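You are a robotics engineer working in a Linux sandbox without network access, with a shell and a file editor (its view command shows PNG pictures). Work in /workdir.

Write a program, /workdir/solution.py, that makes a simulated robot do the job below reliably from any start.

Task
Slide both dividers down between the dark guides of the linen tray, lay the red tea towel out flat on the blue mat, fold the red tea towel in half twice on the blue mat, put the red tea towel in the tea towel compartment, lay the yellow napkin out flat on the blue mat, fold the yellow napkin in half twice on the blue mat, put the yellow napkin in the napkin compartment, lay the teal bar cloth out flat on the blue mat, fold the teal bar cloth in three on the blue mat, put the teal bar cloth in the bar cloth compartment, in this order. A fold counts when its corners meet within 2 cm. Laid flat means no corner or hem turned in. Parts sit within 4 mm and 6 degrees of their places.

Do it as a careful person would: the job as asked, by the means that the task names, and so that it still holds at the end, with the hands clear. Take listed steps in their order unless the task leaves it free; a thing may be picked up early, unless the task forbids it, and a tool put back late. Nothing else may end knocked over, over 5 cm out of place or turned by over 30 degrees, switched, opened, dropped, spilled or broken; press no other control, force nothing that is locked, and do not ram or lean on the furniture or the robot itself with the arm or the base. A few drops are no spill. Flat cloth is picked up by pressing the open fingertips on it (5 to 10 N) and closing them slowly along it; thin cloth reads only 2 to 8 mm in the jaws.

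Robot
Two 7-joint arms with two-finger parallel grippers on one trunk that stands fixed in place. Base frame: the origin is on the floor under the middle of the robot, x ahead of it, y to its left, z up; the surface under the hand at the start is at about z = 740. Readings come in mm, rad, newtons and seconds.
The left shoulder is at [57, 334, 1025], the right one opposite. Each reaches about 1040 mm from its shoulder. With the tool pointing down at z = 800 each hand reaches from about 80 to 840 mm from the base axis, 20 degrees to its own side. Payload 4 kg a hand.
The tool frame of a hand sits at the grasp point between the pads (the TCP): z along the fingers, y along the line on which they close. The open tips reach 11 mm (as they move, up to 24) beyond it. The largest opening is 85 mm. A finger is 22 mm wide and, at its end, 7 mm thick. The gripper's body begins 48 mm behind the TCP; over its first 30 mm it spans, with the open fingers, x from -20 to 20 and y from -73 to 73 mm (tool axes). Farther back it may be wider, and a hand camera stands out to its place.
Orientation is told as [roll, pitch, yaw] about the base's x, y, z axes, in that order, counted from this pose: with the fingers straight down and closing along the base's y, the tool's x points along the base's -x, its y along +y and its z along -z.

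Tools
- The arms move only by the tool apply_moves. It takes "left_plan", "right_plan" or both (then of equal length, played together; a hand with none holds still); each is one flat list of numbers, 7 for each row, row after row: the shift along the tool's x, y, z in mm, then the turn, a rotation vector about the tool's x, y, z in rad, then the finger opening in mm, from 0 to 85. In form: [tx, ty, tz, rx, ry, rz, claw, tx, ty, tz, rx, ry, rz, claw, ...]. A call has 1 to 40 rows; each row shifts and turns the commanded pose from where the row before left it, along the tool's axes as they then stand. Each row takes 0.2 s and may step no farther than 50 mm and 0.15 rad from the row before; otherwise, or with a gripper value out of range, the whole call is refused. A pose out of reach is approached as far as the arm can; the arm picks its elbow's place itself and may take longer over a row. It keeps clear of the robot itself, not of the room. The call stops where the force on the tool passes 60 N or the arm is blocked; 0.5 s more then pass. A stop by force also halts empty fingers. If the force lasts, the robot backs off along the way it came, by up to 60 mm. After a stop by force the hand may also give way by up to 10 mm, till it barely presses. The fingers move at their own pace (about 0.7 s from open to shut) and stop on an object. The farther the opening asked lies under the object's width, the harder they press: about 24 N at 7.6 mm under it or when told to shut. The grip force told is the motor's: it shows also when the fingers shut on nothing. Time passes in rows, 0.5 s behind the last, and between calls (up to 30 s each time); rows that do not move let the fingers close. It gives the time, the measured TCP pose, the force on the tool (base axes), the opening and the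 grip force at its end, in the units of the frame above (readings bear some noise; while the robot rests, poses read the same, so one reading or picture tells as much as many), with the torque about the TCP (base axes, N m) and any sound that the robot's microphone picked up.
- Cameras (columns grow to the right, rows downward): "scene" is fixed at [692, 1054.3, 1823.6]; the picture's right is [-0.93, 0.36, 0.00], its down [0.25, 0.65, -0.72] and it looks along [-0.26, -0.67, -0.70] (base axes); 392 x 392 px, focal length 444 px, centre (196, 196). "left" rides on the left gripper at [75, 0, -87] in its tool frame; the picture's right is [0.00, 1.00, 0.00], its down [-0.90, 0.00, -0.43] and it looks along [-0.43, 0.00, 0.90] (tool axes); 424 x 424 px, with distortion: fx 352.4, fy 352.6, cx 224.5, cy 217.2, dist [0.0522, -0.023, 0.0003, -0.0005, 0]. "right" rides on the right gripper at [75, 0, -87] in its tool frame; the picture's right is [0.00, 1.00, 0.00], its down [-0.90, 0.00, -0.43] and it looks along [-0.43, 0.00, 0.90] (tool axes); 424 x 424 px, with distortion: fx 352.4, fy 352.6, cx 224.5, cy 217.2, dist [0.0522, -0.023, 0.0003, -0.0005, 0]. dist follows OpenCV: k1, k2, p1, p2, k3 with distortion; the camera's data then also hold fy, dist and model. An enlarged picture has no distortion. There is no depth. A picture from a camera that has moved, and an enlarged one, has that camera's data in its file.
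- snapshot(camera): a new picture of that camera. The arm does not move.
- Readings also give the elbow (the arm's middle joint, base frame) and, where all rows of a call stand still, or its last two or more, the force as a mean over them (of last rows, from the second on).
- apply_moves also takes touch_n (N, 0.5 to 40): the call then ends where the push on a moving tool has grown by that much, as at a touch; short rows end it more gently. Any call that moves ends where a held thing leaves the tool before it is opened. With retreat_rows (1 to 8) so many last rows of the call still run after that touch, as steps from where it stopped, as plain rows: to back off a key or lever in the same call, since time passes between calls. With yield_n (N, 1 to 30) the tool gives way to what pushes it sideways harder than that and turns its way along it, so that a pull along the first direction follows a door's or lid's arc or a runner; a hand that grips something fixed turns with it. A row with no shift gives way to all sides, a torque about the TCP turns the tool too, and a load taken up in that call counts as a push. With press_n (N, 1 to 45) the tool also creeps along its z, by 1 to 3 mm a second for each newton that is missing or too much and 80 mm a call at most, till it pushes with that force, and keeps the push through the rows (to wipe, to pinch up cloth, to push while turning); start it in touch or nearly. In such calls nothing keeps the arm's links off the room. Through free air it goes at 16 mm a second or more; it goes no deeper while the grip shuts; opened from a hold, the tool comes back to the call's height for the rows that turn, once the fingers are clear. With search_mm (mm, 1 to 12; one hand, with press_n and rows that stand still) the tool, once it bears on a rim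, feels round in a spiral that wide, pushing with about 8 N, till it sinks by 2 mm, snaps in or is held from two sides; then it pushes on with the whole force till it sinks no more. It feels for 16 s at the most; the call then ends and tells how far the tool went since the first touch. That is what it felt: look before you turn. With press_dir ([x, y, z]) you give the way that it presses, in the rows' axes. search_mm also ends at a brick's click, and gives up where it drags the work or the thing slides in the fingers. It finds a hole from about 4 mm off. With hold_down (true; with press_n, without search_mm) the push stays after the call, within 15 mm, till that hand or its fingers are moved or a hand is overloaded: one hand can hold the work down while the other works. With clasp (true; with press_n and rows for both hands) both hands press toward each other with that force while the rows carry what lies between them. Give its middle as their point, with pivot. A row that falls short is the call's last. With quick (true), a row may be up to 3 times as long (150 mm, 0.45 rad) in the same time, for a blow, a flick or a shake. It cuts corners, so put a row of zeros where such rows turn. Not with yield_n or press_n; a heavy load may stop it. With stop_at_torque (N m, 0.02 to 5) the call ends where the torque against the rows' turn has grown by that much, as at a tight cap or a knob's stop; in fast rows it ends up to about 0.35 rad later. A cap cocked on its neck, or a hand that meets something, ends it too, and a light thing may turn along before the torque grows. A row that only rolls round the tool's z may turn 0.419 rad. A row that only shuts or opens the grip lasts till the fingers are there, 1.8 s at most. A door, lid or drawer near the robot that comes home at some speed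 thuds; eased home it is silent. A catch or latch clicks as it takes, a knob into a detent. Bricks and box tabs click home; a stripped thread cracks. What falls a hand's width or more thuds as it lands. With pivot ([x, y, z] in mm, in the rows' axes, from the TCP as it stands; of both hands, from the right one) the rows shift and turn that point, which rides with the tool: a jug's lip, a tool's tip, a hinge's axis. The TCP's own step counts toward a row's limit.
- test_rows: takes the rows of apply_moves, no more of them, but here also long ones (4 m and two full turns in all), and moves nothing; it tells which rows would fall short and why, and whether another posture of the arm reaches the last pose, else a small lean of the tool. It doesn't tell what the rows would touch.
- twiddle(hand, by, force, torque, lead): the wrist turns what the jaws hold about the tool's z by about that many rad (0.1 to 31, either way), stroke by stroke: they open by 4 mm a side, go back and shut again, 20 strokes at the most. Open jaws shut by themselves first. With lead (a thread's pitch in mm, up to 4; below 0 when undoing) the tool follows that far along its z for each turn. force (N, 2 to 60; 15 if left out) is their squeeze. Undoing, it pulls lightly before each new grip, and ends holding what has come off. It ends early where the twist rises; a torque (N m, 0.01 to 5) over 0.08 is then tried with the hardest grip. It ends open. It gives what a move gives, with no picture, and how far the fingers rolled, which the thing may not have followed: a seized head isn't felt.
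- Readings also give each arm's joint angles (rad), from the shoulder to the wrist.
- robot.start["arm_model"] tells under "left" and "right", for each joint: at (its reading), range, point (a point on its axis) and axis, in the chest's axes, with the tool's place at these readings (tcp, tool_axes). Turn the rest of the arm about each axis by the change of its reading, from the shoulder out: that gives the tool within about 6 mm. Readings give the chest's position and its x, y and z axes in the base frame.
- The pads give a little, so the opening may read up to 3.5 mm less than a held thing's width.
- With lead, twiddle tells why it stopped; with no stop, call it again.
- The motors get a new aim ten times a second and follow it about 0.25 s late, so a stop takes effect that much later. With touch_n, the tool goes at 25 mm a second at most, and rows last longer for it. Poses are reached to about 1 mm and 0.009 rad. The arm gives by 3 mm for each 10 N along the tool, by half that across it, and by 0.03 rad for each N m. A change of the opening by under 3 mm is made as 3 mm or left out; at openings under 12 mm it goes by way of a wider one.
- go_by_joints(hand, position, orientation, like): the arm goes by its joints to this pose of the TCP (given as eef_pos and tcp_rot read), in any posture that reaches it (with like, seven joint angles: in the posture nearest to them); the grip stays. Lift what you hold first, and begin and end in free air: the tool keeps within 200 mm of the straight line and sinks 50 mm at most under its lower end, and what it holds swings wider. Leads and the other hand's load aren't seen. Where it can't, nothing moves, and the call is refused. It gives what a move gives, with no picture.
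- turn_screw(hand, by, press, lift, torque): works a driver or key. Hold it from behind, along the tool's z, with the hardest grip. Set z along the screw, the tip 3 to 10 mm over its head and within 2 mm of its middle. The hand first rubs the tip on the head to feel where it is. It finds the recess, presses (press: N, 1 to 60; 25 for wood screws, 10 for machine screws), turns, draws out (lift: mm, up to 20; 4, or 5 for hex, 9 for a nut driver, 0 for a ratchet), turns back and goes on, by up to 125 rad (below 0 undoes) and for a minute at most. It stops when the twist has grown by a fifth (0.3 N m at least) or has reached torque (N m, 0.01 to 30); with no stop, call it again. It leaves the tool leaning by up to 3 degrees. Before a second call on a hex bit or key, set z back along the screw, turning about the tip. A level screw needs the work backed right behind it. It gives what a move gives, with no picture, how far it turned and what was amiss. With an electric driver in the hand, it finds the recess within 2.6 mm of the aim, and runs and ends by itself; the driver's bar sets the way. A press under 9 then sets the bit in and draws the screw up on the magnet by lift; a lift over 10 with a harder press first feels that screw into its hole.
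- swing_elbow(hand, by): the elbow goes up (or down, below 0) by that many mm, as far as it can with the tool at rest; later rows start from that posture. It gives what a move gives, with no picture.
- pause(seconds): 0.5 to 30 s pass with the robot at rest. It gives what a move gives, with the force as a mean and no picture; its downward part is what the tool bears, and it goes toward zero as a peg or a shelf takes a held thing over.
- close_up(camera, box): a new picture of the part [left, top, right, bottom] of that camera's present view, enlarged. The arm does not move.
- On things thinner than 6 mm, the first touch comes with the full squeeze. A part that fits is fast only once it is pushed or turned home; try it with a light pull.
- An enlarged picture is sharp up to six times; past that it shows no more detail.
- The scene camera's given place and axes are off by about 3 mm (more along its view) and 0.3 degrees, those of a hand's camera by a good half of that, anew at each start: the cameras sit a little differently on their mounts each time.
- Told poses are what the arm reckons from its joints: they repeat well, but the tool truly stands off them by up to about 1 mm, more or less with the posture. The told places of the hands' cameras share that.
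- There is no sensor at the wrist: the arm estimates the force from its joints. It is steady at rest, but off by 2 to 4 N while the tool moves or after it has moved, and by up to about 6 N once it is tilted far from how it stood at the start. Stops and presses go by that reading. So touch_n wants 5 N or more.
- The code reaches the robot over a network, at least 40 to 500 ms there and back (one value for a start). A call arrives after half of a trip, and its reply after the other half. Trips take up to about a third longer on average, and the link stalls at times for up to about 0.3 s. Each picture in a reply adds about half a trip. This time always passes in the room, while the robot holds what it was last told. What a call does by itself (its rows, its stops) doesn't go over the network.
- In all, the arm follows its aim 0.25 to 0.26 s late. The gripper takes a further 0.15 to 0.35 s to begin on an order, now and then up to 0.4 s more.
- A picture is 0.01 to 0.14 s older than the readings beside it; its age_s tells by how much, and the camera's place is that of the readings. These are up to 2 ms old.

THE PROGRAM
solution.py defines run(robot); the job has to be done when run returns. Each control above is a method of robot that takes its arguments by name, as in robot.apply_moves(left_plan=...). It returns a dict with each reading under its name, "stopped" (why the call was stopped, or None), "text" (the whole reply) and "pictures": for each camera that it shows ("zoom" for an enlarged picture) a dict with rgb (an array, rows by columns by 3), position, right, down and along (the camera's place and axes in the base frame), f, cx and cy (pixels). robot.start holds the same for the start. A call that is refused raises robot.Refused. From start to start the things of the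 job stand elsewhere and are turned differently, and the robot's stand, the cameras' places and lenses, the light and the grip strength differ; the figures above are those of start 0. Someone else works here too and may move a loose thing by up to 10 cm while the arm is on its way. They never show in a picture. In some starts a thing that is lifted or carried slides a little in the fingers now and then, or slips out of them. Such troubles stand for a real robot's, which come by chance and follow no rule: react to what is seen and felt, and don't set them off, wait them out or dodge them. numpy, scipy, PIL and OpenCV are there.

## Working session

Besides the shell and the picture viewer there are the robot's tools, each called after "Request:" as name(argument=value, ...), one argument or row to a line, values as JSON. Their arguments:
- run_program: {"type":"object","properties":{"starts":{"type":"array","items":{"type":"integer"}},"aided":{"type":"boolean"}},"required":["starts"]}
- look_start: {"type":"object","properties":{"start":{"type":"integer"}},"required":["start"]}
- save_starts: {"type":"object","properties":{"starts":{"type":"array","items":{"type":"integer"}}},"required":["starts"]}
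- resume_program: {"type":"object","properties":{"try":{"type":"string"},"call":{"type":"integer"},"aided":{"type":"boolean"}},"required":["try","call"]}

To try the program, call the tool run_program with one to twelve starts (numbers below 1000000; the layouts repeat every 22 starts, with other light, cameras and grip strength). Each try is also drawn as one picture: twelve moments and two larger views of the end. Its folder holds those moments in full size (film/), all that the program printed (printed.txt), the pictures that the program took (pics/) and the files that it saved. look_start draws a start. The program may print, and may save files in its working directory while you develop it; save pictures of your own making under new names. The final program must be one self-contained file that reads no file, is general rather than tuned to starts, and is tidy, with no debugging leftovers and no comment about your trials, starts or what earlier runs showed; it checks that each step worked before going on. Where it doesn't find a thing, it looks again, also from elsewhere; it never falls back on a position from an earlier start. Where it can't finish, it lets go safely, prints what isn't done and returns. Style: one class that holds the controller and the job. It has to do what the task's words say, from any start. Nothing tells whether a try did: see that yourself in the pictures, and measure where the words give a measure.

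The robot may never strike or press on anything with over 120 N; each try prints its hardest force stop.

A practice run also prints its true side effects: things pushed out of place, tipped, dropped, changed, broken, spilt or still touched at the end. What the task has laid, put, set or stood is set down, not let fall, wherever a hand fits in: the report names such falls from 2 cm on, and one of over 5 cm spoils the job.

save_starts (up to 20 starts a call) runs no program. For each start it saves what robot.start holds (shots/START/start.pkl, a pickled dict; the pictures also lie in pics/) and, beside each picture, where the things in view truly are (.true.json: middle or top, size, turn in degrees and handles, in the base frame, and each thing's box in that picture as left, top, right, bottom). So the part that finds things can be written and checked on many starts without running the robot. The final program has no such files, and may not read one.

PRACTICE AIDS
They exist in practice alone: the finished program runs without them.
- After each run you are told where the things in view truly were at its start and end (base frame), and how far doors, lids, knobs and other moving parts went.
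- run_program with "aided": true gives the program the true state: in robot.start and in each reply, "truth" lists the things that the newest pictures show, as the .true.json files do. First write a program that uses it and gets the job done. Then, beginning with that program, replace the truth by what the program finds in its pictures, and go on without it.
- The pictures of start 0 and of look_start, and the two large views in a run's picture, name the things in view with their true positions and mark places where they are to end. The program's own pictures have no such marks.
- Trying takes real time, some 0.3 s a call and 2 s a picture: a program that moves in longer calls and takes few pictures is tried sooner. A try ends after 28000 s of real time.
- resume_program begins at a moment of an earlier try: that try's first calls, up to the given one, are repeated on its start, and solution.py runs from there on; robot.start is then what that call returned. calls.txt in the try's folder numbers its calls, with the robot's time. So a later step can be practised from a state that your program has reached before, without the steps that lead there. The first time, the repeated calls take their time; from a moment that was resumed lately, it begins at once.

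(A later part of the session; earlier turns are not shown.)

```bash
cd /workdir; cat dev/p2_core.py
```

```text
class LinenJob:
    def __init__(self, robot):
        self.robot = robot
        self.reading = robot.start
        self.grip = {hand: 85.0 for hand in HANDS}
        self.mount = {hand: np.zeros(6) for hand in HANDS}
        self.mat = np.array([440., 0.])
        self.mat_turn = 0.0
        self.level = 742.0
        self.tray = self.tray_as_shown = None
        self.obstacles = []
        self.last_seen = None
        self.variant = {}
        self.random = np.random.default_rng(0)

    # ------------------------------------------------------------------ moving

    def pose(self, hand):
        axes = Rotation.from_euler("xyz", self.reading[hand + "_tcp_rot"]).as_matrix() @ DOWN
        up = -axes[:, 2]
        pose = pose_at(self.reading[hand + "_eef_pos"], 0, 0, unit(up[:2]) * np.arctan2(np.hypot(*up[:2]), up[2]))
        pose[:3] = self.reading[hand + "_eef_pos"] - TIP * up
        closing = DOWN @ axes_of(pose).T @ axes[:, 1]
        joints = self.reading[hand + "_joint angles"]
        by_joint = bearing(wrist_of(hand, pose)) + SIDE[hand] * (np.pi - joints[6] - np.pi * round(joints[4] / np.pi))
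        pose[3] = by_joint + wrapped(bearing(closing) - np.pi / 2 - by_joint)
        return pose

    def poses(self, hands=HANDS):
        return {hand: self.pose(hand) for hand in hands}

    def force(self, hand):
        return np.array(self.reading.get(hand + "_mean force", self.reading[hand + "_force"]))

    def width(self, hand):
        return self.reading[hand + "_gripper_width"]

    def play(self, path, grips=None, **options):
        """Play a list of poses for one or both hands, one row each.  True if it was played to its end."""
        lead = self.path_through(path[:1], 45)[:-1]
        if grips is not None:
            grips = np.pad(np.broadcast_to(grips, len(path)), (len(lead), 0), "edge")
        path = lead + path
        for first in range(0, len(path), 40):
            plans = {}
            for hand in path[0]:
                rows, last = [], self.pose(hand)
                for number, poses in enumerate(path[first:first + 40], first):
                    axes, then = axes_of(last), axes_of(poses[hand])
                    shift = poses[hand][:3] - TIP * then[:, 2] - last[:3] + TIP * axes[:, 2]
                    if grips is not None:
                        self.grip[hand] = grips[number]
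                    rows += [*axes.T @ shift, *Rotation.from_matrix(axes.T @ then).as_rotvec(), self.grip[hand]]
                    last = poses[hand]
                plans[hand + "_plan"] = [float(value) for value in rows]
            self.reading = self.robot.apply_moves(**plans, **options)
            if self.reading["stopped"] or "out of reach" in self.reading["text"]:
                return False
        return True

    def path_through(self, stations, step=44.0):
        """Evenly paced rows from where the hands are, straight from station to station."""
        path = [self.poses(stations[0])]
        for station in stations:
            last = path[-1]
            count = 1
            for hand, pose in station.items():
                change, twist = pose - last[hand], 1 + 0.17 * max(pose[4:] @ pose[4:], last[hand][4:] @ last[hand][4:])
                count = max(count, int(np.ceil(max(np.linalg.norm(change[:3]) / step, twist * np.linalg.norm(change[3:]) / 0.135))))
            path += [{hand: last[hand] + (station[hand] - last[hand]) * (k + 1) / count for hand in station} for k in range(count)]
        return path[1:]

    def move(self, *stations, grip=None, step=44.0, **options):
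        return self.play(self.path_through(stations, step), grip, **options)

    def nudge(self, hands, by, **options):
        return self.move({hand: shifted(self.pose(hand), by) for hand in hands}, **options)

    def set_fingers(self, hands, *openings, **options):
        self.play([self.poses(hands)] * len(openings), openings, **options)

    def slide(self, hand, spot, across, by):
        """Slide a flat thing along the table under a hand's open fingertips."""
        pose = eased({hand: pose_at(spot, self.level + 70, yaws_across(hand, spot, across)[0])}, 20)[0][hand]
        if not self.travel({hand: pose}, 60):
            return
        self.move({hand: at_height(pose, self.level + 30)})
        self.move({hand: at_height(pose, self.level + 3 - tip_rise(60))}, step=5, touch_n=8)
        self.set_fingers([hand], *[60] * 6, press_n=7)
        self.nudge([hand], by, step=12, press_n=7)
        self.nudge([hand], [0, 0, 60], step=30)

    def rest_pose(self, hand):
        return pose_at((400, SIDE[hand] * 400 + SIDE[hand] * max(0, SIDE[hand] * self.mat[1])), self.level + 300, SIDE[hand] * OUTWARD)

    def route(self, goals):
        """Rows to the goals, clear of the table's things and of each other; a hand with no goal makes way."""
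        safe = self.level + 95
        now = self.poses()
        rest = {hand: self.rest_pose(hand) for hand in HANDS}
        raised = {hand: at_height(pose, max(pose[2], safe)) for hand, pose in now.items()}

        def parted(poses):
            apart = 30 * unit(poses["left"][:2] - poses["right"][:2]) + [0, 110]
            return {hand: shifted(pose, SIDE[hand] * apart) for hand, pose in poses.items()}

        options = []
        for end in [dict(raised, **goals), dict(rest, **goals)] if len(goals) == 1 else [goals]:
            over = {hand: at_height(pose, max(pose[2], safe)) for hand, pose in end.items()}
            for detour in ([], [parted(raised)], [parted(over)], [parted(raised), parted(over)], [parted(raised), rest, parted(over)]):
                stations = [raised] + detour + [over, end]
                kept = [s for s, last in zip(stations, [now] + stations) if max(np.abs(s[h] - last[h]).max() for h in HANDS) > 0.01]
                path = self.path_through(kept or [now])
                excess = np.array([faults(poses, 45) for poses in path])
                risk = (excess[:, -1] ** 2).sum() / 150 + np.maximum(excess[:, :-1] - 15, 0).sum() / 30
                options.append((risk + len(path), path))
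                if risk < 1:
                    break
        return min(options, key=lambda option: option[0])[1]

    def travel(self, goals, grip=None):
        """Take the hands to their goals, by way of their rest poses if need be.  True once they are there."""
        if grip is not None:
            self.grip.update(dict.fromkeys(goals, grip))
        for again in (False, True):
            if again:
                self.nudge(HANDS, [0, 0, 20])
                for hand in HANDS:
                    self.move({hand: shifted(self.pose(hand), [0, SIDE[hand] * 120])})
                self.move({hand: self.rest_pose(hand) for hand in HANDS})
            path = self.route(goals)
            if not self.play(path) and not self.reading["stopped"]:
                self.move(path[-1])
            if all(np.linalg.norm(self.pose(hand)[:3] - goal[:3]) < 5 for hand, goal in goals.items()):
                return True
        return False

    def go_by_joints(self, hand, pose, like):
        axes = axes_of(pose)
        self.reading = self.robot.go_by_joints(hand=hand, position=(pose[:3] - TIP * axes[:, 2]).tolist(),
                                               orientation=Rotation.from_matrix(axes @ DOWN).as_euler("xyz").tolist(), like=list(like))

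    def take_posture(self, hand):
        """Bring an arm to its own side, elbow up, with the wrist well clear of its stops."""
        self.go_by_joints(hand, self.rest_pose(hand), [-0.2, 0.2, 0., 1.55, 0., 1.4, -1.57])

    def unwind(self):
        """Put right an arm that has wound itself round, by way of a pose with shoulder and wrist straight."""
        for hand in HANDS:
            if np.abs(self.reading[hand + "_joint angles"][0:5:2]).max() > 1.6:
                self.travel({hand: self.rest_pose(hand) for hand in HANDS}, 85)
                tips = SHOULDER[hand] + [(FOREARM + HAND) * np.sin(2.2), 0, UPPER_ARM + (FOREARM + HAND) * np.cos(2.2)]
                straight = pose_at(tips, tips[2], SIDE[hand] * OUTWARD, (2.2 - np.pi, 0))
                self.move({hand: straight})
                self.go_by_joints(hand, straight, [0., 0., 0., 2.2, 0., 0., -1.57])
                self.take_posture(hand)

    # ------------------------------------------------------------------ seeing

    def develop(self, pic, camera):
        """A picture with its tints, its part that no finger hides, and its camera's true place."""
        pic = dict(pic, camera=camera, tint=tint_of(pic["rgb"]), clear=np.ones(pic["rgb"].shape[:2], np.uint8))
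        pic["clear"][[0, -1]] = pic["clear"][:, [0, -1]] = 0
        if camera in HANDS:
            pose = self.pose(camera)
            for way in (1, -1):
                pad = self.width(camera) / 2 - 2
                finger = [(x, way * y, z) for x in (-14, 14) for y, z in ((pad, 0), (pad + 16, 0), (pad, -45), (pad + 45, -50))]
                pixels = project(pic, pose[:3] + np.array(finger) @ axes_of(pose).T)
                cv2.fillConvexPoly(pic["clear"], cv2.convexHull(np.round(pixels).astype(np.int32)), 0)
            pic = self.remounted(pic, self.mount[camera])
        return pic

    @staticmethod
    def remounted(pic, error):
        axes = np.array([pic["right"], pic["down"], pic["along"]]).T
        right, down, along = (axes @ Rotation.from_rotvec(error[3:] / 1000).as_matrix()).T
        return dict(pic, position=pic["position"] + axes @ error[:3], right=right, down=down, along=along)

    def picture(self, camera):
        return self.develop(self.robot.snapshot(camera=camera)["pictures"][camera], camera)

    def view_poses(self, hands, middle, apart=130.0, height=330.0):
        """Poses high over a place, from which each camera looks in from its hand's own side."""
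        return eased({hand: pose_at(middle + [0, SIDE[hand] * apart], self.level + height, SIDE[hand] * OUTWARD) for hand in hands})[0]

    def mat_rim(self, pic, reach):
        """Points of the mat's rim in a picture, as lines of sight in the camera's axes, and their sides."""
        sights, sides = [], []
        across = np.arange(-reach, reach + 0.1, 0.25)
        for side in range(4):
            out = heading(self.mat_turn + side * np.pi / 2)
            depth, length = MAT_SIZE[side % 2] / 2, MAT_SIZE[1 - side % 2] / 2
            feet = self.mat + depth * out + np.arange(10 - length, length - 9, 8)[:, None] * normal(out)
            tint, seen = sample(pic, feet[:, None] + across[:, None] * out, self.level)
            blue = tint[..., :2] @ MAT_TINT / (MAT_TINT @ MAT_TINT)
            odd = np.abs(cross(tint[..., :2], unit(MAT_TINT))).max(1)
            inner, outer = blue[:, :8].mean(1), blue[:, -8:].mean(1)
            good = seen.all(1) & (np.abs(inner - 1) < 0.2) & (np.abs(outer) < 0.2) & (odd < 0.08)
            share = (blue > (inner * 0.55 + outer * 0.45)[:, None]).mean(1)
            rim = feet[good] + (2 * share[good, None] - 1) * reach * out
            rays = np.c_[rim, np.full(len(rim), self.level)] - pic["position"]
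            sights.append(rays @ np.array([pic["right"], pic["down"], pic["along"]]).T)
            sides += [side] * len(rim)
        return np.vstack(sights), np.array(sides, int)

    def fit_mat(self, pics):
        """Fit the mat's place, and how each hand's camera sits on its mount, to the mat's rim."""
        for reach in (14, 5):
            rims = [self.mat_rim(self.remounted(pic, self.mount[pic["camera"]]), reach) for pic in pics]

            def misfit(x):
                errors = [x[3:4] / 3, x[4:] / np.tile([0.5] * 3 + [0.8] * 3, 2)]
                for pic, (sights, sides) in zip(pics, rims):
                    cam = self.remounted(pic, x[4:].reshape(2, 6)[HANDS.index(pic["camera"])])
                    rays = sights @ np.array([cam["right"], cam["down"], cam["along"]])
                    out = heading(x[2] / 1000 + sides * np.pi / 2).T
                    from_outside = out @ (cam["position"][:2] - x[:2]) > MAT_SIZE[sides % 2] / 2
                    drop = self.level - 2 * from_outside - cam["position"][2]
                    points = cam["position"][:2] + rays[:, :2] * (drop / rays[:, 2])[:, None]
                    blur = x[3] * drop / 400
                    errors.append((((points - x[:2]) * out).sum(1) - MAT_SIZE[sides % 2] / 2 - blur) / 1.5)
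                return np.concatenate(errors)

            if len(set(np.concatenate([sides for _, sides in rims]))) < 3:
                return False
            guess = np.r_[self.mat, self.mat_turn * 1000, 0, self.mount["left"], self.mount["right"]]
            x = optimize.least_squares(misfit, guess, loss="soft_l1").x
            self.mat, self.mat_turn = x[:2], x[2] / 1000
            self.mount = dict(zip(HANDS, x[4:].reshape(2, 6)))
        return True

    def feel_level(self):
        """Learn the mat's height by setting both hands' fingertips on it."""
        poses = {hand: pose_at(self.mat + [0, SIDE[hand] * 90], self.level + 25, SIDE[hand] * OUTWARD) for hand in HANDS}
        self.travel(poses, 20)
        self.set_fingers(HANDS, *[20] * 14, press_n=8)
        pressed = [self.pose(hand)[2] for hand in HANDS if self.force(hand)[2] > 5]
        if pressed:
            self.level = min(pressed) + 0.5

    def find_mat(self):
        """Find the mat, and use its rim to learn how the hands' cameras really sit."""
        places = grid((500, 0), (400, 800), 2.0)
        pics = [self.picture(camera) for camera in ("scene",) + HANDS]
        for _ in range(4):
            patches = [patch_of(pic, "blue", places, self.level)[0] for pic in pics]
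            blue = np.any([np.zeros(places.shape[:2], bool)] + [p for p in patches if p is not None], 0)
            if blue.any():
                middle, size, turn = cv2.minAreaRect(places[blue].astype(np.float32))
                self.mat, self.mat_turn = np.array(middle), wrapped(np.radians(turn), np.pi / 2)
                if np.abs(np.sort(size) - MAT_SIZE).max() < 25:
                    break
            self.travel(self.view_poses(HANDS, self.mat))
            pics = [self.picture(hand) for hand in HANDS]
        else:
            raise Stuck("the blue mat is not to be seen")
        self.feel_level()
        pics = []
        for x, y, height, yaw in ((130, 215, 105, 1.5), (40, 130, 285, 1.0), (-110, 225, 105, 0.5), (-40, 170, 285, 1.5)):
            poses = {hand: pose_at(self.mat + [x, SIDE[hand] * y], self.level + height, SIDE[hand] * yaw * np.pi) for hand in HANDS}
            self.travel(eased(poses)[0], 85)
            pics += [self.picture(hand) for hand in HANDS]
        if not self.fit_mat(pics):
            raise Stuck("the rim of the blue mat is not to be seen")

    def on_mat(self, points, margin=0.0):
        along = heading(self.mat_turn)
        return (np.abs((points - self.mat) @ np.c_[along, normal(along)]) < MAT_SIZE / 2 + margin).all(-1)

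    def shape_in(self, pics, colour, middle):
        """A cloth's outline where all the pictures agree on it, or None."""
        places = grid(middle, 300)
        views = [(pic, *patch_of(pic, colour, places, self.level + 2)) for pic in pics]
        views = [view for view in views if view[1] is not None]
        if not views:
            return None
        seen = np.any([seen for _, _, seen in views], 0)
        mask = seen & np.all([patch | ~ndimage.binary_erosion(seen, iterations=3) for _, patch, seen in views], 0)
        mask &= np.any([patch for _, patch, _ in views], 0)
        if mask.sum() < 1000:
            return None
        mask = main_part(mask, mask)
        seen[[0, -1]] = seen[:, [0, -1]] = False
        return dict(outline=outline_of(mask, places), area=mask.sum(), middle=places[mask].mean(0),
                    whole=not (mask & ndimage.binary_dilation(~seen, iterations=4)).any())

    def sightings(self, spotted):
        """Rough places of a thing: by the scene camera, then by looking the table over."""
        places = grid((560, self.mat[1]), (360, 680), 3.0)
        for spot in [None] + list(itertools.product((620, 380), (-60, 330, -400, 120, 560))):
            camera = "scene" if spot is None else HANDS[int(self.mat[1] + spot[1] < 0)]
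            if spot is not None:
                self.travel(self.view_poses([camera], np.array([spot[0], self.mat[1] + spot[1]]), 40), 85)
            mask = spotted(self.picture(camera), places)
            if mask is not None:
                yield places[mask].mean(0)

    def look_at_mat(self, colour):
        """The shape of a cloth that lies on the mat, from both hands' cameras; None if it is not there."""
        middle = self.mat
        for _ in range(2):
            self.travel(self.view_poses(HANDS, middle), 85)
            shape = self.shape_in([self.picture(hand) for hand in HANDS], colour, middle)
            if shape is None or not self.on_mat(shape["middle"]):
                return None
            if shape["whole"]:
                break
            middle = shape["middle"]
        return shape
```

```bash
cd /workdir; cat dev/p4_cloth.py
```

```text
    # ------------------------------------------------------------------ handling cloth

    def work_fingers(self, hands, widths, draws, force):
        """Press the fingertips on the cloth and take them through the widths.

        A hand with a way in `draws` moves so that its finger on that side stays in its place."""
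        for _ in range(3):
            now, first = self.poses(hands), min(self.width(hand) for hand in hands)
            path = [{hand: shifted(now[hand], [*draws.get(hand, np.zeros(2)) * (first - width) / 2, tip_rise(first) - tip_rise(width)])
                     for hand in hands} for width in widths]
            downward = {"press_dir": (-axes_of(*now.values())[2]).tolist()} if len(now) == 1 else {}
            if self.play(path, widths, press_n=force, **downward):
                return
            reached = min(self.width(hand) for hand in hands)
            widths = [reached] * 3 + [width for width in widths[:-1] if (width - reached) * (widths[-1] - reached) > 0] + widths[-1:]

    def pinch(self, poses, opening, draws={}, lift=(0, 0, 30), pile=0.0, least=0.6, most=None):
        """Pinch the cloth at the given poses and raise it a little.  True if every hand holds more than `least` of it.

        A hand that has too little tries again with a wider bite.  With `most`, the pinch has to be
        no thicker than that and to succeed at once; otherwise the cloth is smoothed out again."""
        def at(height):
            return {hand: at_height(poses[hand], self.level + height + pile * (height > 10) + 11 * np.sin(np.linalg.norm(poses[hand][4:])) - tip_rise(opening))
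                    for hand in empty}

        empty = list(poses)
        if not self.travel(eased(at(65), 20)[0], opening):
            return False
        for _ in range(3):
            if not self.move(at(32), grip=opening):
                break
            self.move(at(7), step=5, touch_n=7)
            if any(self.pose(hand)[2] > pose[2] and self.force(hand)[2] > 4 for hand, pose in at(16).items()):
                break
            self.work_fingers(empty, [opening] * 5 + [*np.arange(opening - 5, 12, -5), 0, 0], draws, 10)
            self.hook("shut", [self.width(hand) for hand in poses])
            if most and any(self.holds([hand], most) for hand in poses):
                self.work_fingers(empty, [0, 0], {}, 3)
            clean = not (most and any(self.holds([hand], most) for hand in poses))
            shut = {hand: at_height(pose, max(pose[2], self.level + 5)) for hand, pose in self.poses(poses).items()}
            if clean and self.holds(poses, least):
                self.move({hand: shifted(pose, lift) for hand, pose in shut.items()})
            empty = [hand for hand in poses if not self.holds([hand], least)]
            self.hook("pinched", [self.width(hand) for hand in poses])
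            if clean and not empty:
                return True
            self.move(shut)
            if most:
                self.work_fingers(list(poses), [0, 0, *np.arange(15, opening + 6, 5)], {}, 8)
                self.nudge(poses, [0, 0, 60], step=30)
                return False
            self.let_go(empty, 18, 30)
            opening = min(opening + 8, 85)
        return False

    def holds(self, hands, least=0.6):
        return all(self.width(hand) > least for hand in hands)

    def let_go(self, hands, opening, rise=60.0):
        self.set_fingers(hands, opening)
        self.nudge(hands, [0, 0, rise], step=30)

    def give_up_hold(self, hands=HANDS):
        """Trail whatever the hands still hold down on the mat, and let go."""
        hands = sorted(hands, key=lambda hand: (self.holds([hand]), self.pose(hand)[2]))
        for hand in hands:
            pose = self.pose(hand)
            if hand == hands[-1] and self.holds([hand]):
                height = pose[2] - self.level
                toward = unit(self.mat - pose[:2]) * min(height, np.linalg.norm(self.mat - pose[:2]) + 60) * (height > 70)
                self.move(eased({hand: pose_at(pose[:2] + toward, self.level + 25, pose[3])})[0], step=30)
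            self.set_fingers([hand], 50)
            self.nudge([hand], [0, 0, 30] - 50 * axes_of(self.pose(hand))[:, 2], step=30)
            self.move({hand: self.rest_pose(hand)})

    def plan_lay(self, holds, inward, span, landings, profile, face=1):
        """A way to lift a cloth by two holds, keep them `span` apart and trail it down, with its cost.

        A hold is a spot and the direction in which the fingers close.  The cloth lies toward `inward`.
        The profile gives the way down as (distance to go, height, lean)."""
        drafts = []
        for (left, right), (trail, end, price) in itertools.product((holds, holds[::-1]), landings):
            line, centre = left[0] - right[0], (left[0] + right[0]) / 2
            outward = -face * np.sign(cross(line, inward)) * normal(line)
            turn = wrapped(bearing(trail) - bearing(outward))
            top, height = end - profile[0][0] * trail, profile[0][1]
            keys = [(centre, 0, 0, np.linalg.norm(line), 0, 20), (centre, 60, 0, span - 3, 0, 4),
                    ((2 * centre + top) / 3, max(height * 0.6, 80), 0.25, span - 3, 0, 1),
                    ((centre + 2 * top) / 3, height * 0.9, 0.65, span - 3, 0, 1), (top, height, 1, span - 3, 0, 1)]
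            keys += [(end - back * trail, z, 1, span, lean, 1 if back else 8) for back, z, lean in profile]
            for yaws in itertools.product(yaws_across("left", *left), yaws_across("right", *right)):
                stations = [({hand: pose_at(middle + SIDE[hand] * apart / 2 * heading(bearing(line) + turn * share),
                                            self.level + z, yaw + turn * share, lean * trail)
                              for hand, yaw in zip(HANDS, yaws)}, rocking) for middle, z, share, apart, lean, rocking in keys]
                drafts.append((stations, price + 0.1 * abs(turn)))
        return best_way(drafts)

    def line_of_hands(self):
        return self.pose("left")[:2] - self.pose("right")[:2]

    def tension(self):
        return (self.force("right") - self.force("left"))[:2] @ unit(self.line_of_hands()) / 2

    def stretch(self, longest):
        """Part the hands till the cloth between them is just taut; gives by how much they have parted."""
        line = self.line_of_hands()
        for _ in range(3 * (self.tension() < 3.5)):
            room = longest - np.linalg.norm(self.line_of_hands())
            parted = {hand: shifted(self.pose(hand), SIDE[hand] * room / 2 * unit(line)) for hand in HANDS}
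            if room < 5 or self.move(parted, step=5, touch_n=5) or self.tension() > 1.8 or not self.holds(HANDS):
                break
        return self.line_of_hands() - line - (1.5 * np.clip(self.tension(), 0, 14) + 2) * unit(line)

    # ------------------------------------------------------------------ spreading
    # The cloth is hung up by a pinch in its middle.  A corner that hangs out is taken flat between the
    # pads, and the free hand runs down its hem to the next corner.  So no corner gets a crease.

    def work_place(self):
        return np.array([self.mat[0], np.clip(0, self.mat[1] - 110, self.mat[1] + 20)])

    def is_free(self, spot):
        """Whether fingers can come down on a spot: on the table or in a compartment, and clear of the divider rest."""
        along, across = (spot - self.tray[:2]) @ box_axes(self.tray)[:2, :2]
        if abs(across) < INSIDE[1] / 2 - 40 and abs(along) < INSIDE[0] / 2 - 40:
            return np.abs(along - np.array(SLOTS)).min() > 40
        return spot[0] > self.mat[0] - MAT_SIZE[0] / 2 - 5 and all(
            depth_in(box, spot) < -28 for box in self.obstacles + [footprint(self.tray, TRAY)])

    def find_cloth(self, colour):
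        """The shape of a cloth, wherever it lies."""
        for middle in self.sightings(lambda pic, places: patch_of(pic, colour, places, self.level + 10)[0]):
            hand = "left" if middle[1] > -100 else "right"
            for _ in range(2):
                self.travel(self.view_poses([hand], middle, 10), 85)
                shape = self.shape_in([self.picture(hand)], colour, middle)
                if shape is None or shape["whole"]:
                    break
                middle = shape["middle"]
            if shape is not None:
                return shape
        raise Stuck(f"the {CLOTHS[colour]['name']} is not to be seen")

    def hang_up(self, shape, colour):
        """Pinch a cloth off its middle, so that one corner hangs lowest, and hold it up over the mat.

        Gives the hand that has it, or None."""
        outline, diagonal, drafts = shape["outline"], np.hypot(*CLOTHS[colour]["size"]), []
        offsets = (outline[::12] - shape["middle"]) * self.random.uniform(0.3, 0.5, (len(outline[::12]), 1))
        spots = shape["middle"] + offsets
        merits = np.array([min(depth_in(outline, spot), 30.) * self.is_free(spot) for spot in spots])
        merits += (merits > 12) * np.linalg.norm(offsets, axis=1) / 2
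        for index in [*np.argsort(-merits)[:3], np.argmin(spots[:, 0] + 1000 * (merits <= 12))]:
            for hand, across in itertools.product(HANDS, (AHEAD, LEFTWARD)):
                for yaw in yaws_across(hand, spots[index], across) if merits[index] > 8 else ():
                    stations = [(pose_at(spots[index], self.level, yaw), 20), (pose_at(spots[index], self.level + 60, yaw), 20),
                                (pose_at((3 * spots[index] + self.work_place()) / 4, self.level + 0.8 * diagonal, yaw), 1),
                                (pose_at(self.work_place(), self.level + min(diagonal, 420), SIDE[hand] * 0.85 * np.pi), 1)]
                    drafts.append(([({hand: pose}, rocking) for pose, rocking in stations], 0.3 * (hand == "right") - merits[index] / 100))
        way, _ = best_way(drafts, 6)
        if way is None:
            raise Stuck(f"the {CLOTHS[colour]['name']} is out of reach")
        (hand,) = way[0]
        self.travel({OTHER[hand]: self.rest_pose(OTHER[hand])})
        return hand if self.pinch(way[0], 44, pile=14) and self.move(*way[2:], step=35) and self.holds([hand]) else None

    def side_view(self, hand, colour, azimuth):
        """Look from the side at a cloth that hangs low over the mat.

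        Gives the camera's place; for each downward tip of the outline, the lines of sight to it and
        to its edges; and a test that tells which places the cloth may fill."""
        axis, out = self.work_place(), heading(azimuth)
        pose = pose_at(axis, self.level + 75, azimuth + SIDE[hand] * np.pi, 0.77 * out)
        self.move(eased({hand: shifted(pose, np.r_[265 * out, 124] - axes_of(pose) @ CAMERA)})[0], grip=85)
        pic = self.picture(hand)
        eye, places = pic["position"], grid((0, self.level + 60), (160, 120))
        xy, z = axis + places[..., :1] * normal(out), places[..., 1]
        behind = lifted(pic, xy, np.minimum(z, eye[2] - 1)[..., None], self.level)
        tint, seen = sample(pic, xy, z)
        seen &= np.linalg.norm(behind - xy, axis=-1) < 750
        maybe, sure = colour_masks(tint, colour)
        near = distance_to(sure)
        hides_mat = self.on_mat(behind, -6) & (tint[..., :2] @ MAT_TINT < 0.65 * MAT_TINT @ MAT_TINT)
        labels, _ = ndimage.label(ndimage.binary_opening(seen & (hides_mat | maybe & (near < 30)), np.ones((1, 3))))
        parts = np.flatnonzero(np.bincount(labels[sure | (hides_mat & (near < 70))])[1:] > 40) + 1
        inner, tips = ndimage.binary_erosion(seen, iterations=3), []
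        for label in parts:
            outline = outline_of(labels == label, places)
            heights = outline[:, 1] + 1e-6 * np.arange(len(outline))
            for index in np.flatnonzero(heights == ndimage.minimum_filter1d(heights, 31, mode="wrap")):
                tip, *edges = points = outline[(index + np.array([0, -26, 26])) % len(outline)]
                if inner[tuple(np.round(tip - places[0, 0]).astype(int))] and cross(*(edges - tip)) < 60:
                    tips.append(np.c_[axis + points[:, :1] * normal(out), points[:, 1]] - eye)

        def may_fill(points):
            hits = eye + (points - eye) * ((axis - eye[:2]) @ out) / ((points - eye)[:, :2] @ out)[:, None]
            cells = np.c_[(hits[:, :2] - axis) @ normal(out), hits[:, 2]] - places[0, 0]
            return ndimage.map_coordinates(np.isin(labels, parts) | ~seen, cells.T, order=0, cval=1)

        self.hook("view", eye, tips)
        return eye, sorted(tips, key=lambda sights: sights[0, 2])[:5], may_fill

    def corner_holds(self, hand, colour):
        """The ways to take a corner of the cloth that hangs from the other hand.

        Each tells the holder's yaw that turns the corner's edge to this hand, the spot to take as seen from the
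        holder, the hand's roll, the slant of the far hem, a cost, and what share of the fingers may meet cloth."""
        side, holder = SIDE[hand], self.pose(OTHER[hand])
        azimuths = sorted(side * np.array([0.75, 1.3, 1.85]), key=lambda azimuth: abs(azimuth - bearing(self.pose(hand)[4:])))
        eyes, tips, tests = zip(*[self.side_view(hand, colour, azimuth) for azimuth in azimuths])
        lowest = min([eye[2] + found[0][0, 2] for eye, found in zip(eyes, tips) if found], default=0)
        for match in itertools.product(*[[(eye, sight) for sight in found] + [None] for eye, found in zip(eyes, tips)]):
            if match.count(None) > 1:
                continue
            seen_from, sights = zip(*filter(None, match))
            tip, miss = meeting_point(seen_from, [sight[0] for sight in sights])
            if miss > (1.5 if None in match else 4) or tip[2] < self.level + 8 or not all(may_fill(tip + NEAR_TIP).any() for may_fill in tests):
                continue
            hems, misfit = hems_at(tip, seen_from, sights)
            misfit += 0.4 * (None in match)
            for near, far in (hems, hems[::-1]):
                face, spot = np.cross(near, far), tip + 13 * near + 14 * far
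                out = unit(normal(face[:2])) * np.sign(normal(face[:2]) @ (near - far)[:2])
                x, y, _ = axes_of(pose_at(spot, 0, bearing(out) + np.pi, 1.5 * out)).T
                roll = np.clip(np.arctan((face @ x) / (face @ y)), -0.6, 0.6)
                jaws = spot + (JAWS + [0, 0, 12]) @ axes_of(pose_at(spot, 0, bearing(out) + np.pi + roll, 1.5 * out)).T
                risk = np.all([may_fill(jaws) for may_fill in tests], 0).mean()
                cost = miss / 10 + 2 * misfit + 0.7 * far[2] + face[2] ** 2 + (tip[2] - lowest) / 60 + max(0, (holder[:2] - tip[:2]) @ out) / 80
                self.hook("tip", tip, miss, misfit, cost, risk, wrapped(side * 1.35 - bearing(out)))
                for turn in wrapped(side * 1.35 - bearing(out)) + np.array([0, 2, -2]) * np.pi:
                    if wrist_room(OTHER[hand], shifted(holder, [0, 0, 0, turn])) > 0.25:
                        yield dict(yaw=holder[3] + turn, spot=spun(spot - holder[:3], turn), roll=roll, slant=np.arcsin(far[2]),
                                   cost=cost + 0.05 * abs(turn), risk=risk + 0.1 * (abs(turn) > 0.9))

    def turn_holder(self, holder, z, yaw, rise=0.0):
        """Hold the cloth at a height and a yaw, leaning so that the hand can still go up by `rise`, and let it settle."""
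        self.move({holder: at_height(eased({holder: pose_at(self.work_place(), z + rise, yaw)})[0][holder], z)}, step=20)
        self.set_fingers([holder], *[0] * 6)

    def choose_corner(self, hand, colour):
        """Turn the hanging cloth till a corner shows that the fingers can reach freely.

        Gives the best way to take a tip, marked as sure if it is such a corner; None if no tip shows."""
        holder, options, yaws = OTHER[hand], [], []
        for _ in range(5):
            now = self.pose(holder)
            eye, tips, _ = self.side_view(hand, colour, SIDE[hand] * 0.75)
            rise = self.level + 48 - eye[2] - tips[0][0, 2] if tips else -90
            if abs(rise) < 16 or now[2] + rise < self.level + 130:
                break
            self.turn_holder(holder, now[2] + rise, now[3], 80)
        for look in range(4):
            if yaws:
                unseen = [option for option in options if np.abs(wrapped(option["yaw"] - np.array(yaws))).min() > 0.4]
                unseen.append(dict(cost=1.9, yaw=SIDE[holder] * (0.2 * np.pi + (abs(yaws[-1]) + 0.9) % (1.5 * np.pi))))
                self.turn_holder(holder, self.pose(holder)[2], min(unseen, key=lambda option: option["cost"])["yaw"], 80)
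            if not self.holds([holder]):
                return None
            yaws.append(self.pose(holder)[3])
            options = [option for option in options if abs(wrapped(option["yaw"] - yaws[-1])) > 0.4] + list(self.corner_holds(hand, colour))
            options.sort(key=lambda option: option["cost"] + 3 * option["risk"])
            for option in options:
                if option["risk"] < 0.12 + 0.015 * look and option["cost"] + 3 * option["risk"] < 1.5 + 0.27 * look:
                    return dict(option, sure=True)
        return dict(options[0], sure=False) if options else None

    def take_tip(self, hand, colour, hold):
        """Take a tip of the cloth that the other hand holds up.  True if the hand has it."""
        holder, out = OTHER[hand], heading(SIDE[hand] * 1.35)
        self.hook("choice", hold)
        pose = pose_at(self.work_place() + hold["spot"][:2], self.level + 150, SIDE[hand] * (1.35 + np.pi) + hold["roll"], 1.5 * out)
        self.move({hand: shifted(pose, [*190 * out, 40])}, grip=38)
        self.turn_holder(holder, pose[2] - hold["spot"][2], hold["yaw"])
        pose[:3], ahead = self.pose(holder)[:3] + hold["spot"], axes_of(pose)[:, 2]
        self.move({hand: shifted(pose, -70 * ahead)}, {hand: shifted(pose, (12 if hold["sure"] else 20) * ahead)}, step=28)
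        self.hook("at tip", hand)
        self.set_fingers([hand], 0)
        if not self.holds([hand]):
            self.move({hand: shifted(pose, -150 * ahead)})
        return self.holds([hand])

    def holds_one_layer(self, hand, colour):
        return self.holds([hand]) and self.width(hand) < CLOTHS[colour]["thickness"] + 0.3

    def tracing(self, hand, top, down, back):
        """The level pose of a hand at the hem that hangs from the other one."""
        lean = np.clip(np.arctan2(down, back), 1.1, 1.38) if down > 150 else 1.38
        return {hand: pose_at(top[:2] + [0, SIDE[hand] * back], top[2] - down, SIDE[hand] * OUTWARD, (0, SIDE[hand] * lean))}

    def presenting(self, hand, colour, lean):
        """The pose from which a hand lets a cloth hang by its corner, with a hem toward the other hand."""
        z = self.level + np.hypot(*CLOTHS[colour]["size"]) + 20
        return eased({hand: pose_at(self.work_place(), z, SIDE[hand] * np.pi / 2, (0, SIDE[hand] * min(lean, 1.2)))}, 5)[0]

    def present(self, holder, colour, lean):
        """Let the cloth hang from one hand, with the other one open and ready beside it."""
        self.grip[OTHER[holder]] = 40
        self.move({**self.presenting(holder, colour, lean), **self.tracing(OTHER[holder], self.presenting(holder, colour, 0)[holder], 100, 190)}, step=30)
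        self.set_fingers([holder], *[0] * 5)

    def hand_over(self, hand, colour):
        """Raise the hand that has a corner, rolling it with the cloth while the other one swings round and lets go."""
        other, side = OTHER[hand], SIDE[hand]
        low, high, top = self.pose(hand), self.pose(other), self.presenting(hand, colour, 0)[hand]
        way = []
        for share in (1 / 3, 2 / 3, 1):
            pose = low + share * (pose_at(top, top[2], top[3] + side * (np.pi - 2.1), (0, side * 1.4)) - low)
            apart = min(np.linalg.norm(high[:3] - low[:3]) * (1 - 0.25 * share), 330 - 130 * share)
            swung = pose[:3] + [-apart * np.sin(2.1 * share), -35 * side * share, apart * np.cos(2.1 * share)]
            way.append(eased({hand: pose, other: np.r_[swung, high[3:]]})[0])
        if not self.move(*way, step=30):
            return False
        self.set_fingers([other], 50)
        self.nudge([other], [0, -side * 120, 30])
        return self.holds([hand])

    def trace_hem(self, hand, colour, lengths, held, lean):
        """Run loose jaws down the hem from the other hand, which has `held` of it, and take the next corner.

        Whether the hem is still between the pads is felt by shutting them.  They back away from it till they
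        lose it, and so learn where to take it near its edge.  Gives which of the lengths it has, or None."""
        holder, gap = OTHER[hand], CLOTHS[colour]["thickness"] + 7
        self.present(holder, colour, lean)
        top = self.pose(holder)

        def at(along, back):
            return self.tracing(hand, top, np.sqrt(along ** 2 - back ** 2), back)

        def slide(*stations):
            for way in (stations, stations[-1:]):
                path = [self.poses([hand])] + self.path_through(way, 18)
                path[-1:] = [{hand: path[-1][hand] + share * (path[-2][hand] - path[-1][hand])} for share in (0.45, 0.25, 0.1, 0, 0)]
                if self.play(path, [gap] * (len(path) - 1) + [0]) or np.linalg.norm(self.force(hand)) > 10:
                    break
            self.hook("slid", hand)
            return self.holds([hand]) and self.width(hand) < gap - 2

        def slide_from_top(end, back, bow=8):
            self.move(self.tracing(hand, top, top[2] - self.pose(hand)[2], 170), self.tracing(hand, top, 30, 90), grip=40)
            self.move(at(30, -4), step=20)
            self.hook("enter", hand)
            return slide(at(end / 2, back / 2 - bow), at(end, back))

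        length, end = lengths[0], lengths[0] - held - 20
        back = next((back for back in (0.3 * end - 40, 0.2 * end - 50) if self.holds([holder]) and slide_from_top(end, back)), None)
        if back is None:
            return None
        if lengths[-1] > length and slide(at(end + lengths[-1] - length, back + 16)):
            length, end, back = lengths[-1], end + lengths[-1] - length, back + 16
        if self.holds([hand]) or slide_from_top(end, back):
            while back < 150 and slide(at(end - 50, back - 8), at(end, back + 14)):
                back += 14
        taken = any(slide_from_top(end, back - margin, bow) and self.holds_one_layer(hand, colour) for margin, bow in ((6, 10), (16, 20)))
        return length if taken else None

    def lay_out(self, tracer, colour, slant):
        """Draw the hem between the hands level and taut, trail the cloth down on the mat and let go.

        The hands lean far out at first, so that the pull goes through the very hem.  Then they tilt forward:
        as the hem goes slack, it falls away from the cloth.  The first corner lands as it lies in the jaws."""
        holder, now, (width, depth) = OTHER[tracer], self.poses(), CLOTHS[colour]["size"]
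        span, room = np.linalg.norm(now[holder][:3] - now[tracer][:3]), max(MAT_SIZE[1] - width - 40, 0) / 2
        end = self.mat + [depth - 176, np.clip(60 - self.mat[1], 0, room)]
        cramped = {"left": 0, "right": np.interp(end[1] - width / 2 - footprint(self.tray, TRAY)[:, 1].max(), [80, 200], [0.45, 0])}
        wide = {holder: 1.45, tracer: max(slant, 0) + 0.5}
        low = {holder: 1.45, tracer: 0.45 - cramped[tracer]}
        aside = SIDE[holder] * (np.pi / 2 + 0.85 * np.clip(slant, 0, 0.9))
        landing = np.r_[aside + SIDE[holder] * np.pi / 2, (1 - cramped[holder]) * heading(aside)]

        def station(to_go, z, span, tilt, leans, swing=np.pi / 2, landed=0.0):
            half = span / 2 * np.array([0, SIDE[holder] * np.sin(swing), np.cos(swing)])
            poses = {hand: shifted(tilted(pose_at(end - [to_go, 0], self.level + z, SIDE[hand] * yaw, (0, SIDE[hand] * leans[hand])), tilt), way * half)
                     for hand, yaw, way in ((holder, np.pi / 2, 1), (tracer, OUTWARD, -1))}
            poses[holder][3:] += landed * (landing - poses[holder][3:])
            return eased(poses)[0]

        def taut():
            return np.linalg.norm(self.line_of_hands() + self.stretch(width - 5))

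        height = (now[holder][2] + now[tracer][2]) / 2 - self.level
        if not self.move(station(depth / 2, height + 10, span - 8, 0, {holder: 1.3, tracer: 1.3}, 0.8),
                         station(depth / 2, depth + 30, span - 8, 0, wide), step=30):
            return False
        span = taut()
        self.hook("taut", span)
        if not (self.holds(HANDS) and self.move(station(depth / 2 + 30, depth + 30, span, 0.8, wide), station(depth + 35, depth + 20, span - 2, 0.8, low), step=30)):
            return False
        span = taut()
        self.hook("taut", span)
        way = [station(to_go, 18 + share * (depth - 36), span + 5 * landed, 0.7, low, landed=landed)
               for to_go, share, landed in ((depth + 20, 1, 0), (0.66 * depth + 28, 0.66, 0.4), (0.33 * depth + 30, 0.3, 0.8), (25, 0.04, 1), (0, 0, 1))]
        if not (self.holds(HANDS) and self.move(*way, step=30)):
            return False
        self.hook("down")
        self.set_fingers(HANDS, 21)
        drawn = shifted(self.pose(holder), [34, SIDE[holder] * (28 - 45 * cramped[holder]), 8])
        self.move({**station(-52, 16, span, 0.5, low, landed=1), holder: drawn},
                  {**station(-58, 80, span, 0.3, low, landed=1), holder: shifted(drawn, [0, 0, 70])}, step=20)
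        return True

    def open_in_air(self, shape, colour):
        """Take a cloth up, get hold of both ends of a long hem and lay it down by these.

        A doubtful hold still serves to hang a square cloth anew, with another tip lowest."""
        holder = self.hang_up(shape, colour)
        for _ in range(4):
            hold = holder and self.choose_corner(OTHER[holder], colour)
            lengths = sorted(set(CLOTHS[colour]["size"]))
            if hold is None or len(lengths) > 1 and not hold["sure"]:
                return False
            if not self.take_tip(OTHER[holder], colour, hold):
                continue
            slant = hold["slant"]
            while True:
                holder, length = OTHER[holder], None
                if not self.hand_over(holder, colour):
                    return False
                sure = hold["sure"] and self.holds_one_layer(holder, colour)
                for lean, held in ((0.55, 26), (0.25, 46)) * sure:
                    length = self.trace_hem(OTHER[holder], colour, lengths, held, slant + lean)
                    if length is not None or not self.holds([holder]):
                        break
                if length is None or not self.holds(HANDS):
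                    break
                if length == lengths[-1]:
                    if self.lay_out(OTHER[holder], colour, slant):
                        return True
                    break
                lengths, slant = lengths[1:], 0
            holder = next((hand for hand in (holder, OTHER[holder]) if self.holds([hand])), None)
            if holder is None:
                return False
            self.present(holder, colour, 0)
            self.turn_holder(holder, self.pose(holder)[2], SIDE[holder] * 0.85 * np.pi, 80)
        return False
```

```bash
cd /workdir; sed -n '1,/def corner_views/p' dev/dbg.py | sed -n '/def flow_hooks/,/^def drop_test/p'; for r in 075_start133 075_start141 076_start149; do echo $r; grep -n "RES stage red\|hung\|laid" runs/$r/log.txt | cut -c1-220 | head -12; done
```

```text
def flow_hooks(c, limit, peeks=('at tip', 'down', 'in', 'end')):
    """Hooks for whole-flow batches; no new spreading attempt begins after the limit."""
    def spread_of(P, pairs=False):
        d = np.linalg.norm(P[:, None, :2] - P[None, :, :2], axis=2)
        return np.sort(d + 999 * np.eye(4), 1)[:, 0].round() if pairs else d.max().round()
    def hook(tag, *a):
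        colour = getattr(c, 'colour', None)
        if tag == 'view':
            with open(f'view{c.nshot:03d}.pkl', 'wb') as f: pickle.dump(a, f)
        elif tag == 'tip':
            P = np.array(c.true(colour)['own_corners']); k = np.linalg.norm(P - a[0], axis=1).argmin()
            c.log('tip', a[0].round(), 'c%d' % k, 'err', (a[0] - P[k]).round(), 'miss %.1f mf %.2f cost %.2f risk %.2f turn %.2f' % a[1:], 'z', np.sort(P[:, 2]).round())
        elif tag in ('choice', 'flaws', 'pinched', 'shut', 'loose'): c.log('RES', tag, *[short(x) for x in a])
        elif tag == 'taut': c.log('RES taut', short(a[0]))
        elif tag == 'slid': c.log('slid', c.width(a[0]), round(c.pose(a[0])[1] - c.pose(OTHER[a[0]])[1]))
        elif tag == 'ends': c.log('RES ends', *[short(np.round(x).astype(int).tolist()) for x in a], c.true(colour, True))
        elif tag == 'held': c.log('RES held', a[0], c.width(a[0]), c.reading[a[0] + '_grasp_force'])
        elif tag == 'put':
            P = np.array(c.true(colour)['own_corners']); c.log('RES put', colour, *[short(x) for x in a], c.true(colour, True), 'spread', spread_of(P))
        elif tag == 'stage':
            T = c.true(colour); P = np.array(T['own_corners']) if T else np.zeros((4, 3))
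            c.log('RES stage', colour, a[0] if a[1] is not None else 'none', c.true(colour, True), 'pairs', spread_of(P, True), 'spread', spread_of(P))
        if c.truth is not None and 'scoop' in c.stack and tag in ('shut', 'raised', 'pinned', 'held') and tag not in peeks:
            c.robot.snapshot(camera='scene'); c.log('PK', 0, 'scoop', tag, c.true(colour, True))
        if c.truth is not None and 'lift_in_half' in c.stack and tag == 'shut':
            for cam in HANDS: peek(c, 'shut %.1f' % c.width(cam), [cam])
            c.log('PK', c.npeek, 'half shut', c.true(colour, True))
        if tag in peeks and c.truth is not None:
            step = c.stack[-1] if tag != 'in' else c.stack[-2]
            cams = [a[0]] if a else HANDS if tag == 'down' else ['right' if step == 'carry' else 'left']
            for cam in cams: peek(c, f'{step[:7]} {tag}', [cam])
            c.log('PK', c.npeek, step, tag, *[local(c, h) for h in cams], c.true(colour, True))
        return True
    c.hook = hook; c.limit = limit
    inner, do = c.open_in_air, c.do_cloth
    def open_in_air(shape, colour):
        if time.time() - c.t0 > limit - 360: raise TimeUp
        return inner(shape, colour)
    def do_cloth(colour):
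        c.colour = colour; return do(colour)
    c.open_in_air, c.do_cloth = open_in_air, do_cloth

def counter(name='/workdir/dev/count.txt'):
    n = int(open(name).read()) if os.path.exists(name) else 0
    open(name, 'w').write(str(n + 1)); return n
def watch_pinch(c, cam):
    inner = c.work_fingers
    def work_fingers(*a):
        inner(*a); peek(c, 'pinched', [cam]); c.log('PK', c.npeek, 'pinched', c.width(OTHER[cam]), c.true(c.colour, True))
    c.work_fingers = work_fingers

def drop_test(c, n):
075_start133
484:[363   774 1650] RES stage red 0 (0.95, 758.0, [[345, 166, 743], [621, 167, 751], [626, -237, 757], [365, -246, 743]]) pairs [276. 276. 261. 261.] spread 491.0
509:[377   801 1715] RES stage red 1 (0.51, 760.0, [[372, 196, 747], [373, 191, 743], [402, -220, 743], [375, -216, 743]]) pairs [ 5.  5. 27. 27.] spread 417.0
558:[408   845 1838] RES stage red none (0.26, 764.0, [[370, -216, 744], [368, -206, 760], [403, -216, 743], [376, -213, 743]]) pairs [ 7. 10. 27.  7.] spread 36.0
075_start141
600:[468   896 1850] RES stage red 0 (0.99, 748.0, [[559, 210, 743], [285, 216, 743], [275, -198, 743], [551, -200, 744]]) pairs [274. 274. 276. 276.] spread 497.0
625:[482   921 1900] RES stage red 1 (0.5, 761.0, [[380, 243, 743], [377, 244, 744], [374, -169, 744], [403, -160, 743]]) pairs [ 3.  3. 30. 30.] spread 413.0
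674:[513   962 1999] RES stage red none (0.26, 762.0, [[379, -148, 748], [386, -158, 748], [389, -165, 744], [393, -162, 743]]) pairs [12.  8.  5.  5.] spread 20.0
076_start149
126:[ 89   244  551] RES stage red 0 (0.99, 747.0, [[557, 135, 743], [282, 135, 743], [276, -281, 743], [553, -280, 744]]) pairs [275. 275. 277. 277.] spread 502.0
151:[103   268  607] RES stage red 1 (0.52, 759.0, [[380, 146, 743], [377, 144, 745], [373, -273, 744], [377, -267, 743]]) pairs [4. 4. 7. 7.] spread 419.0
198:[132   310  706] RES stage red 2 (0.26, 762.0, [[386, -261, 748], [385, -261, 746], [387, -265, 744], [390, -259, 743]]) pairs [1. 1. 4. 4.] spread 7.0
214:[147   333  736] RES stage red 2 (0.26, 761.0, [[387, -189, 748], [386, -190, 746], [388, -194, 744], [392, -188, 743]]) pairs [1. 1. 4. 5.] spread 7.0
381:[254   570 1334] RES stage red 0 (0.96, 757.0, [[344, -324, 743], [600, -272, 756], [558, 129, 743], [289, 88, 744]]) pairs [261. 261. 272. 272.] spread 501.0
406:[268   604 1402] RES stage red 1 (0.51, 758.0, [[371, -274, 743], [401, -263, 743], [377, 146, 743], [372, 141, 746]]) pairs [32. 32.  7.  7.] spread 420.0
453:[297   648 1523] RES stage red 2 (0.26, 773.0, [[378, -274, 743], [407, -261, 743], [374, -263, 745], [375, -267, 744]]) pairs [ 8. 32.  4.  4.] spread 33.0
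469:[312   672 1558] RES stage red 2 (0.26, 772.0, [[379, -192, 743], [408, -179, 743], [375, -181, 745], [376, -185, 744]]) pairs [ 8. 32.  4.  4.] spread 33.0
677:[448  1040 2456] RES stage red none (0.64, 761.0, [[570, 129, 743], [333, 11, 749], [489, -362, 741], [410, -229, 743]]) pairs [265. 252. 155. 155.] spread 498.0
```

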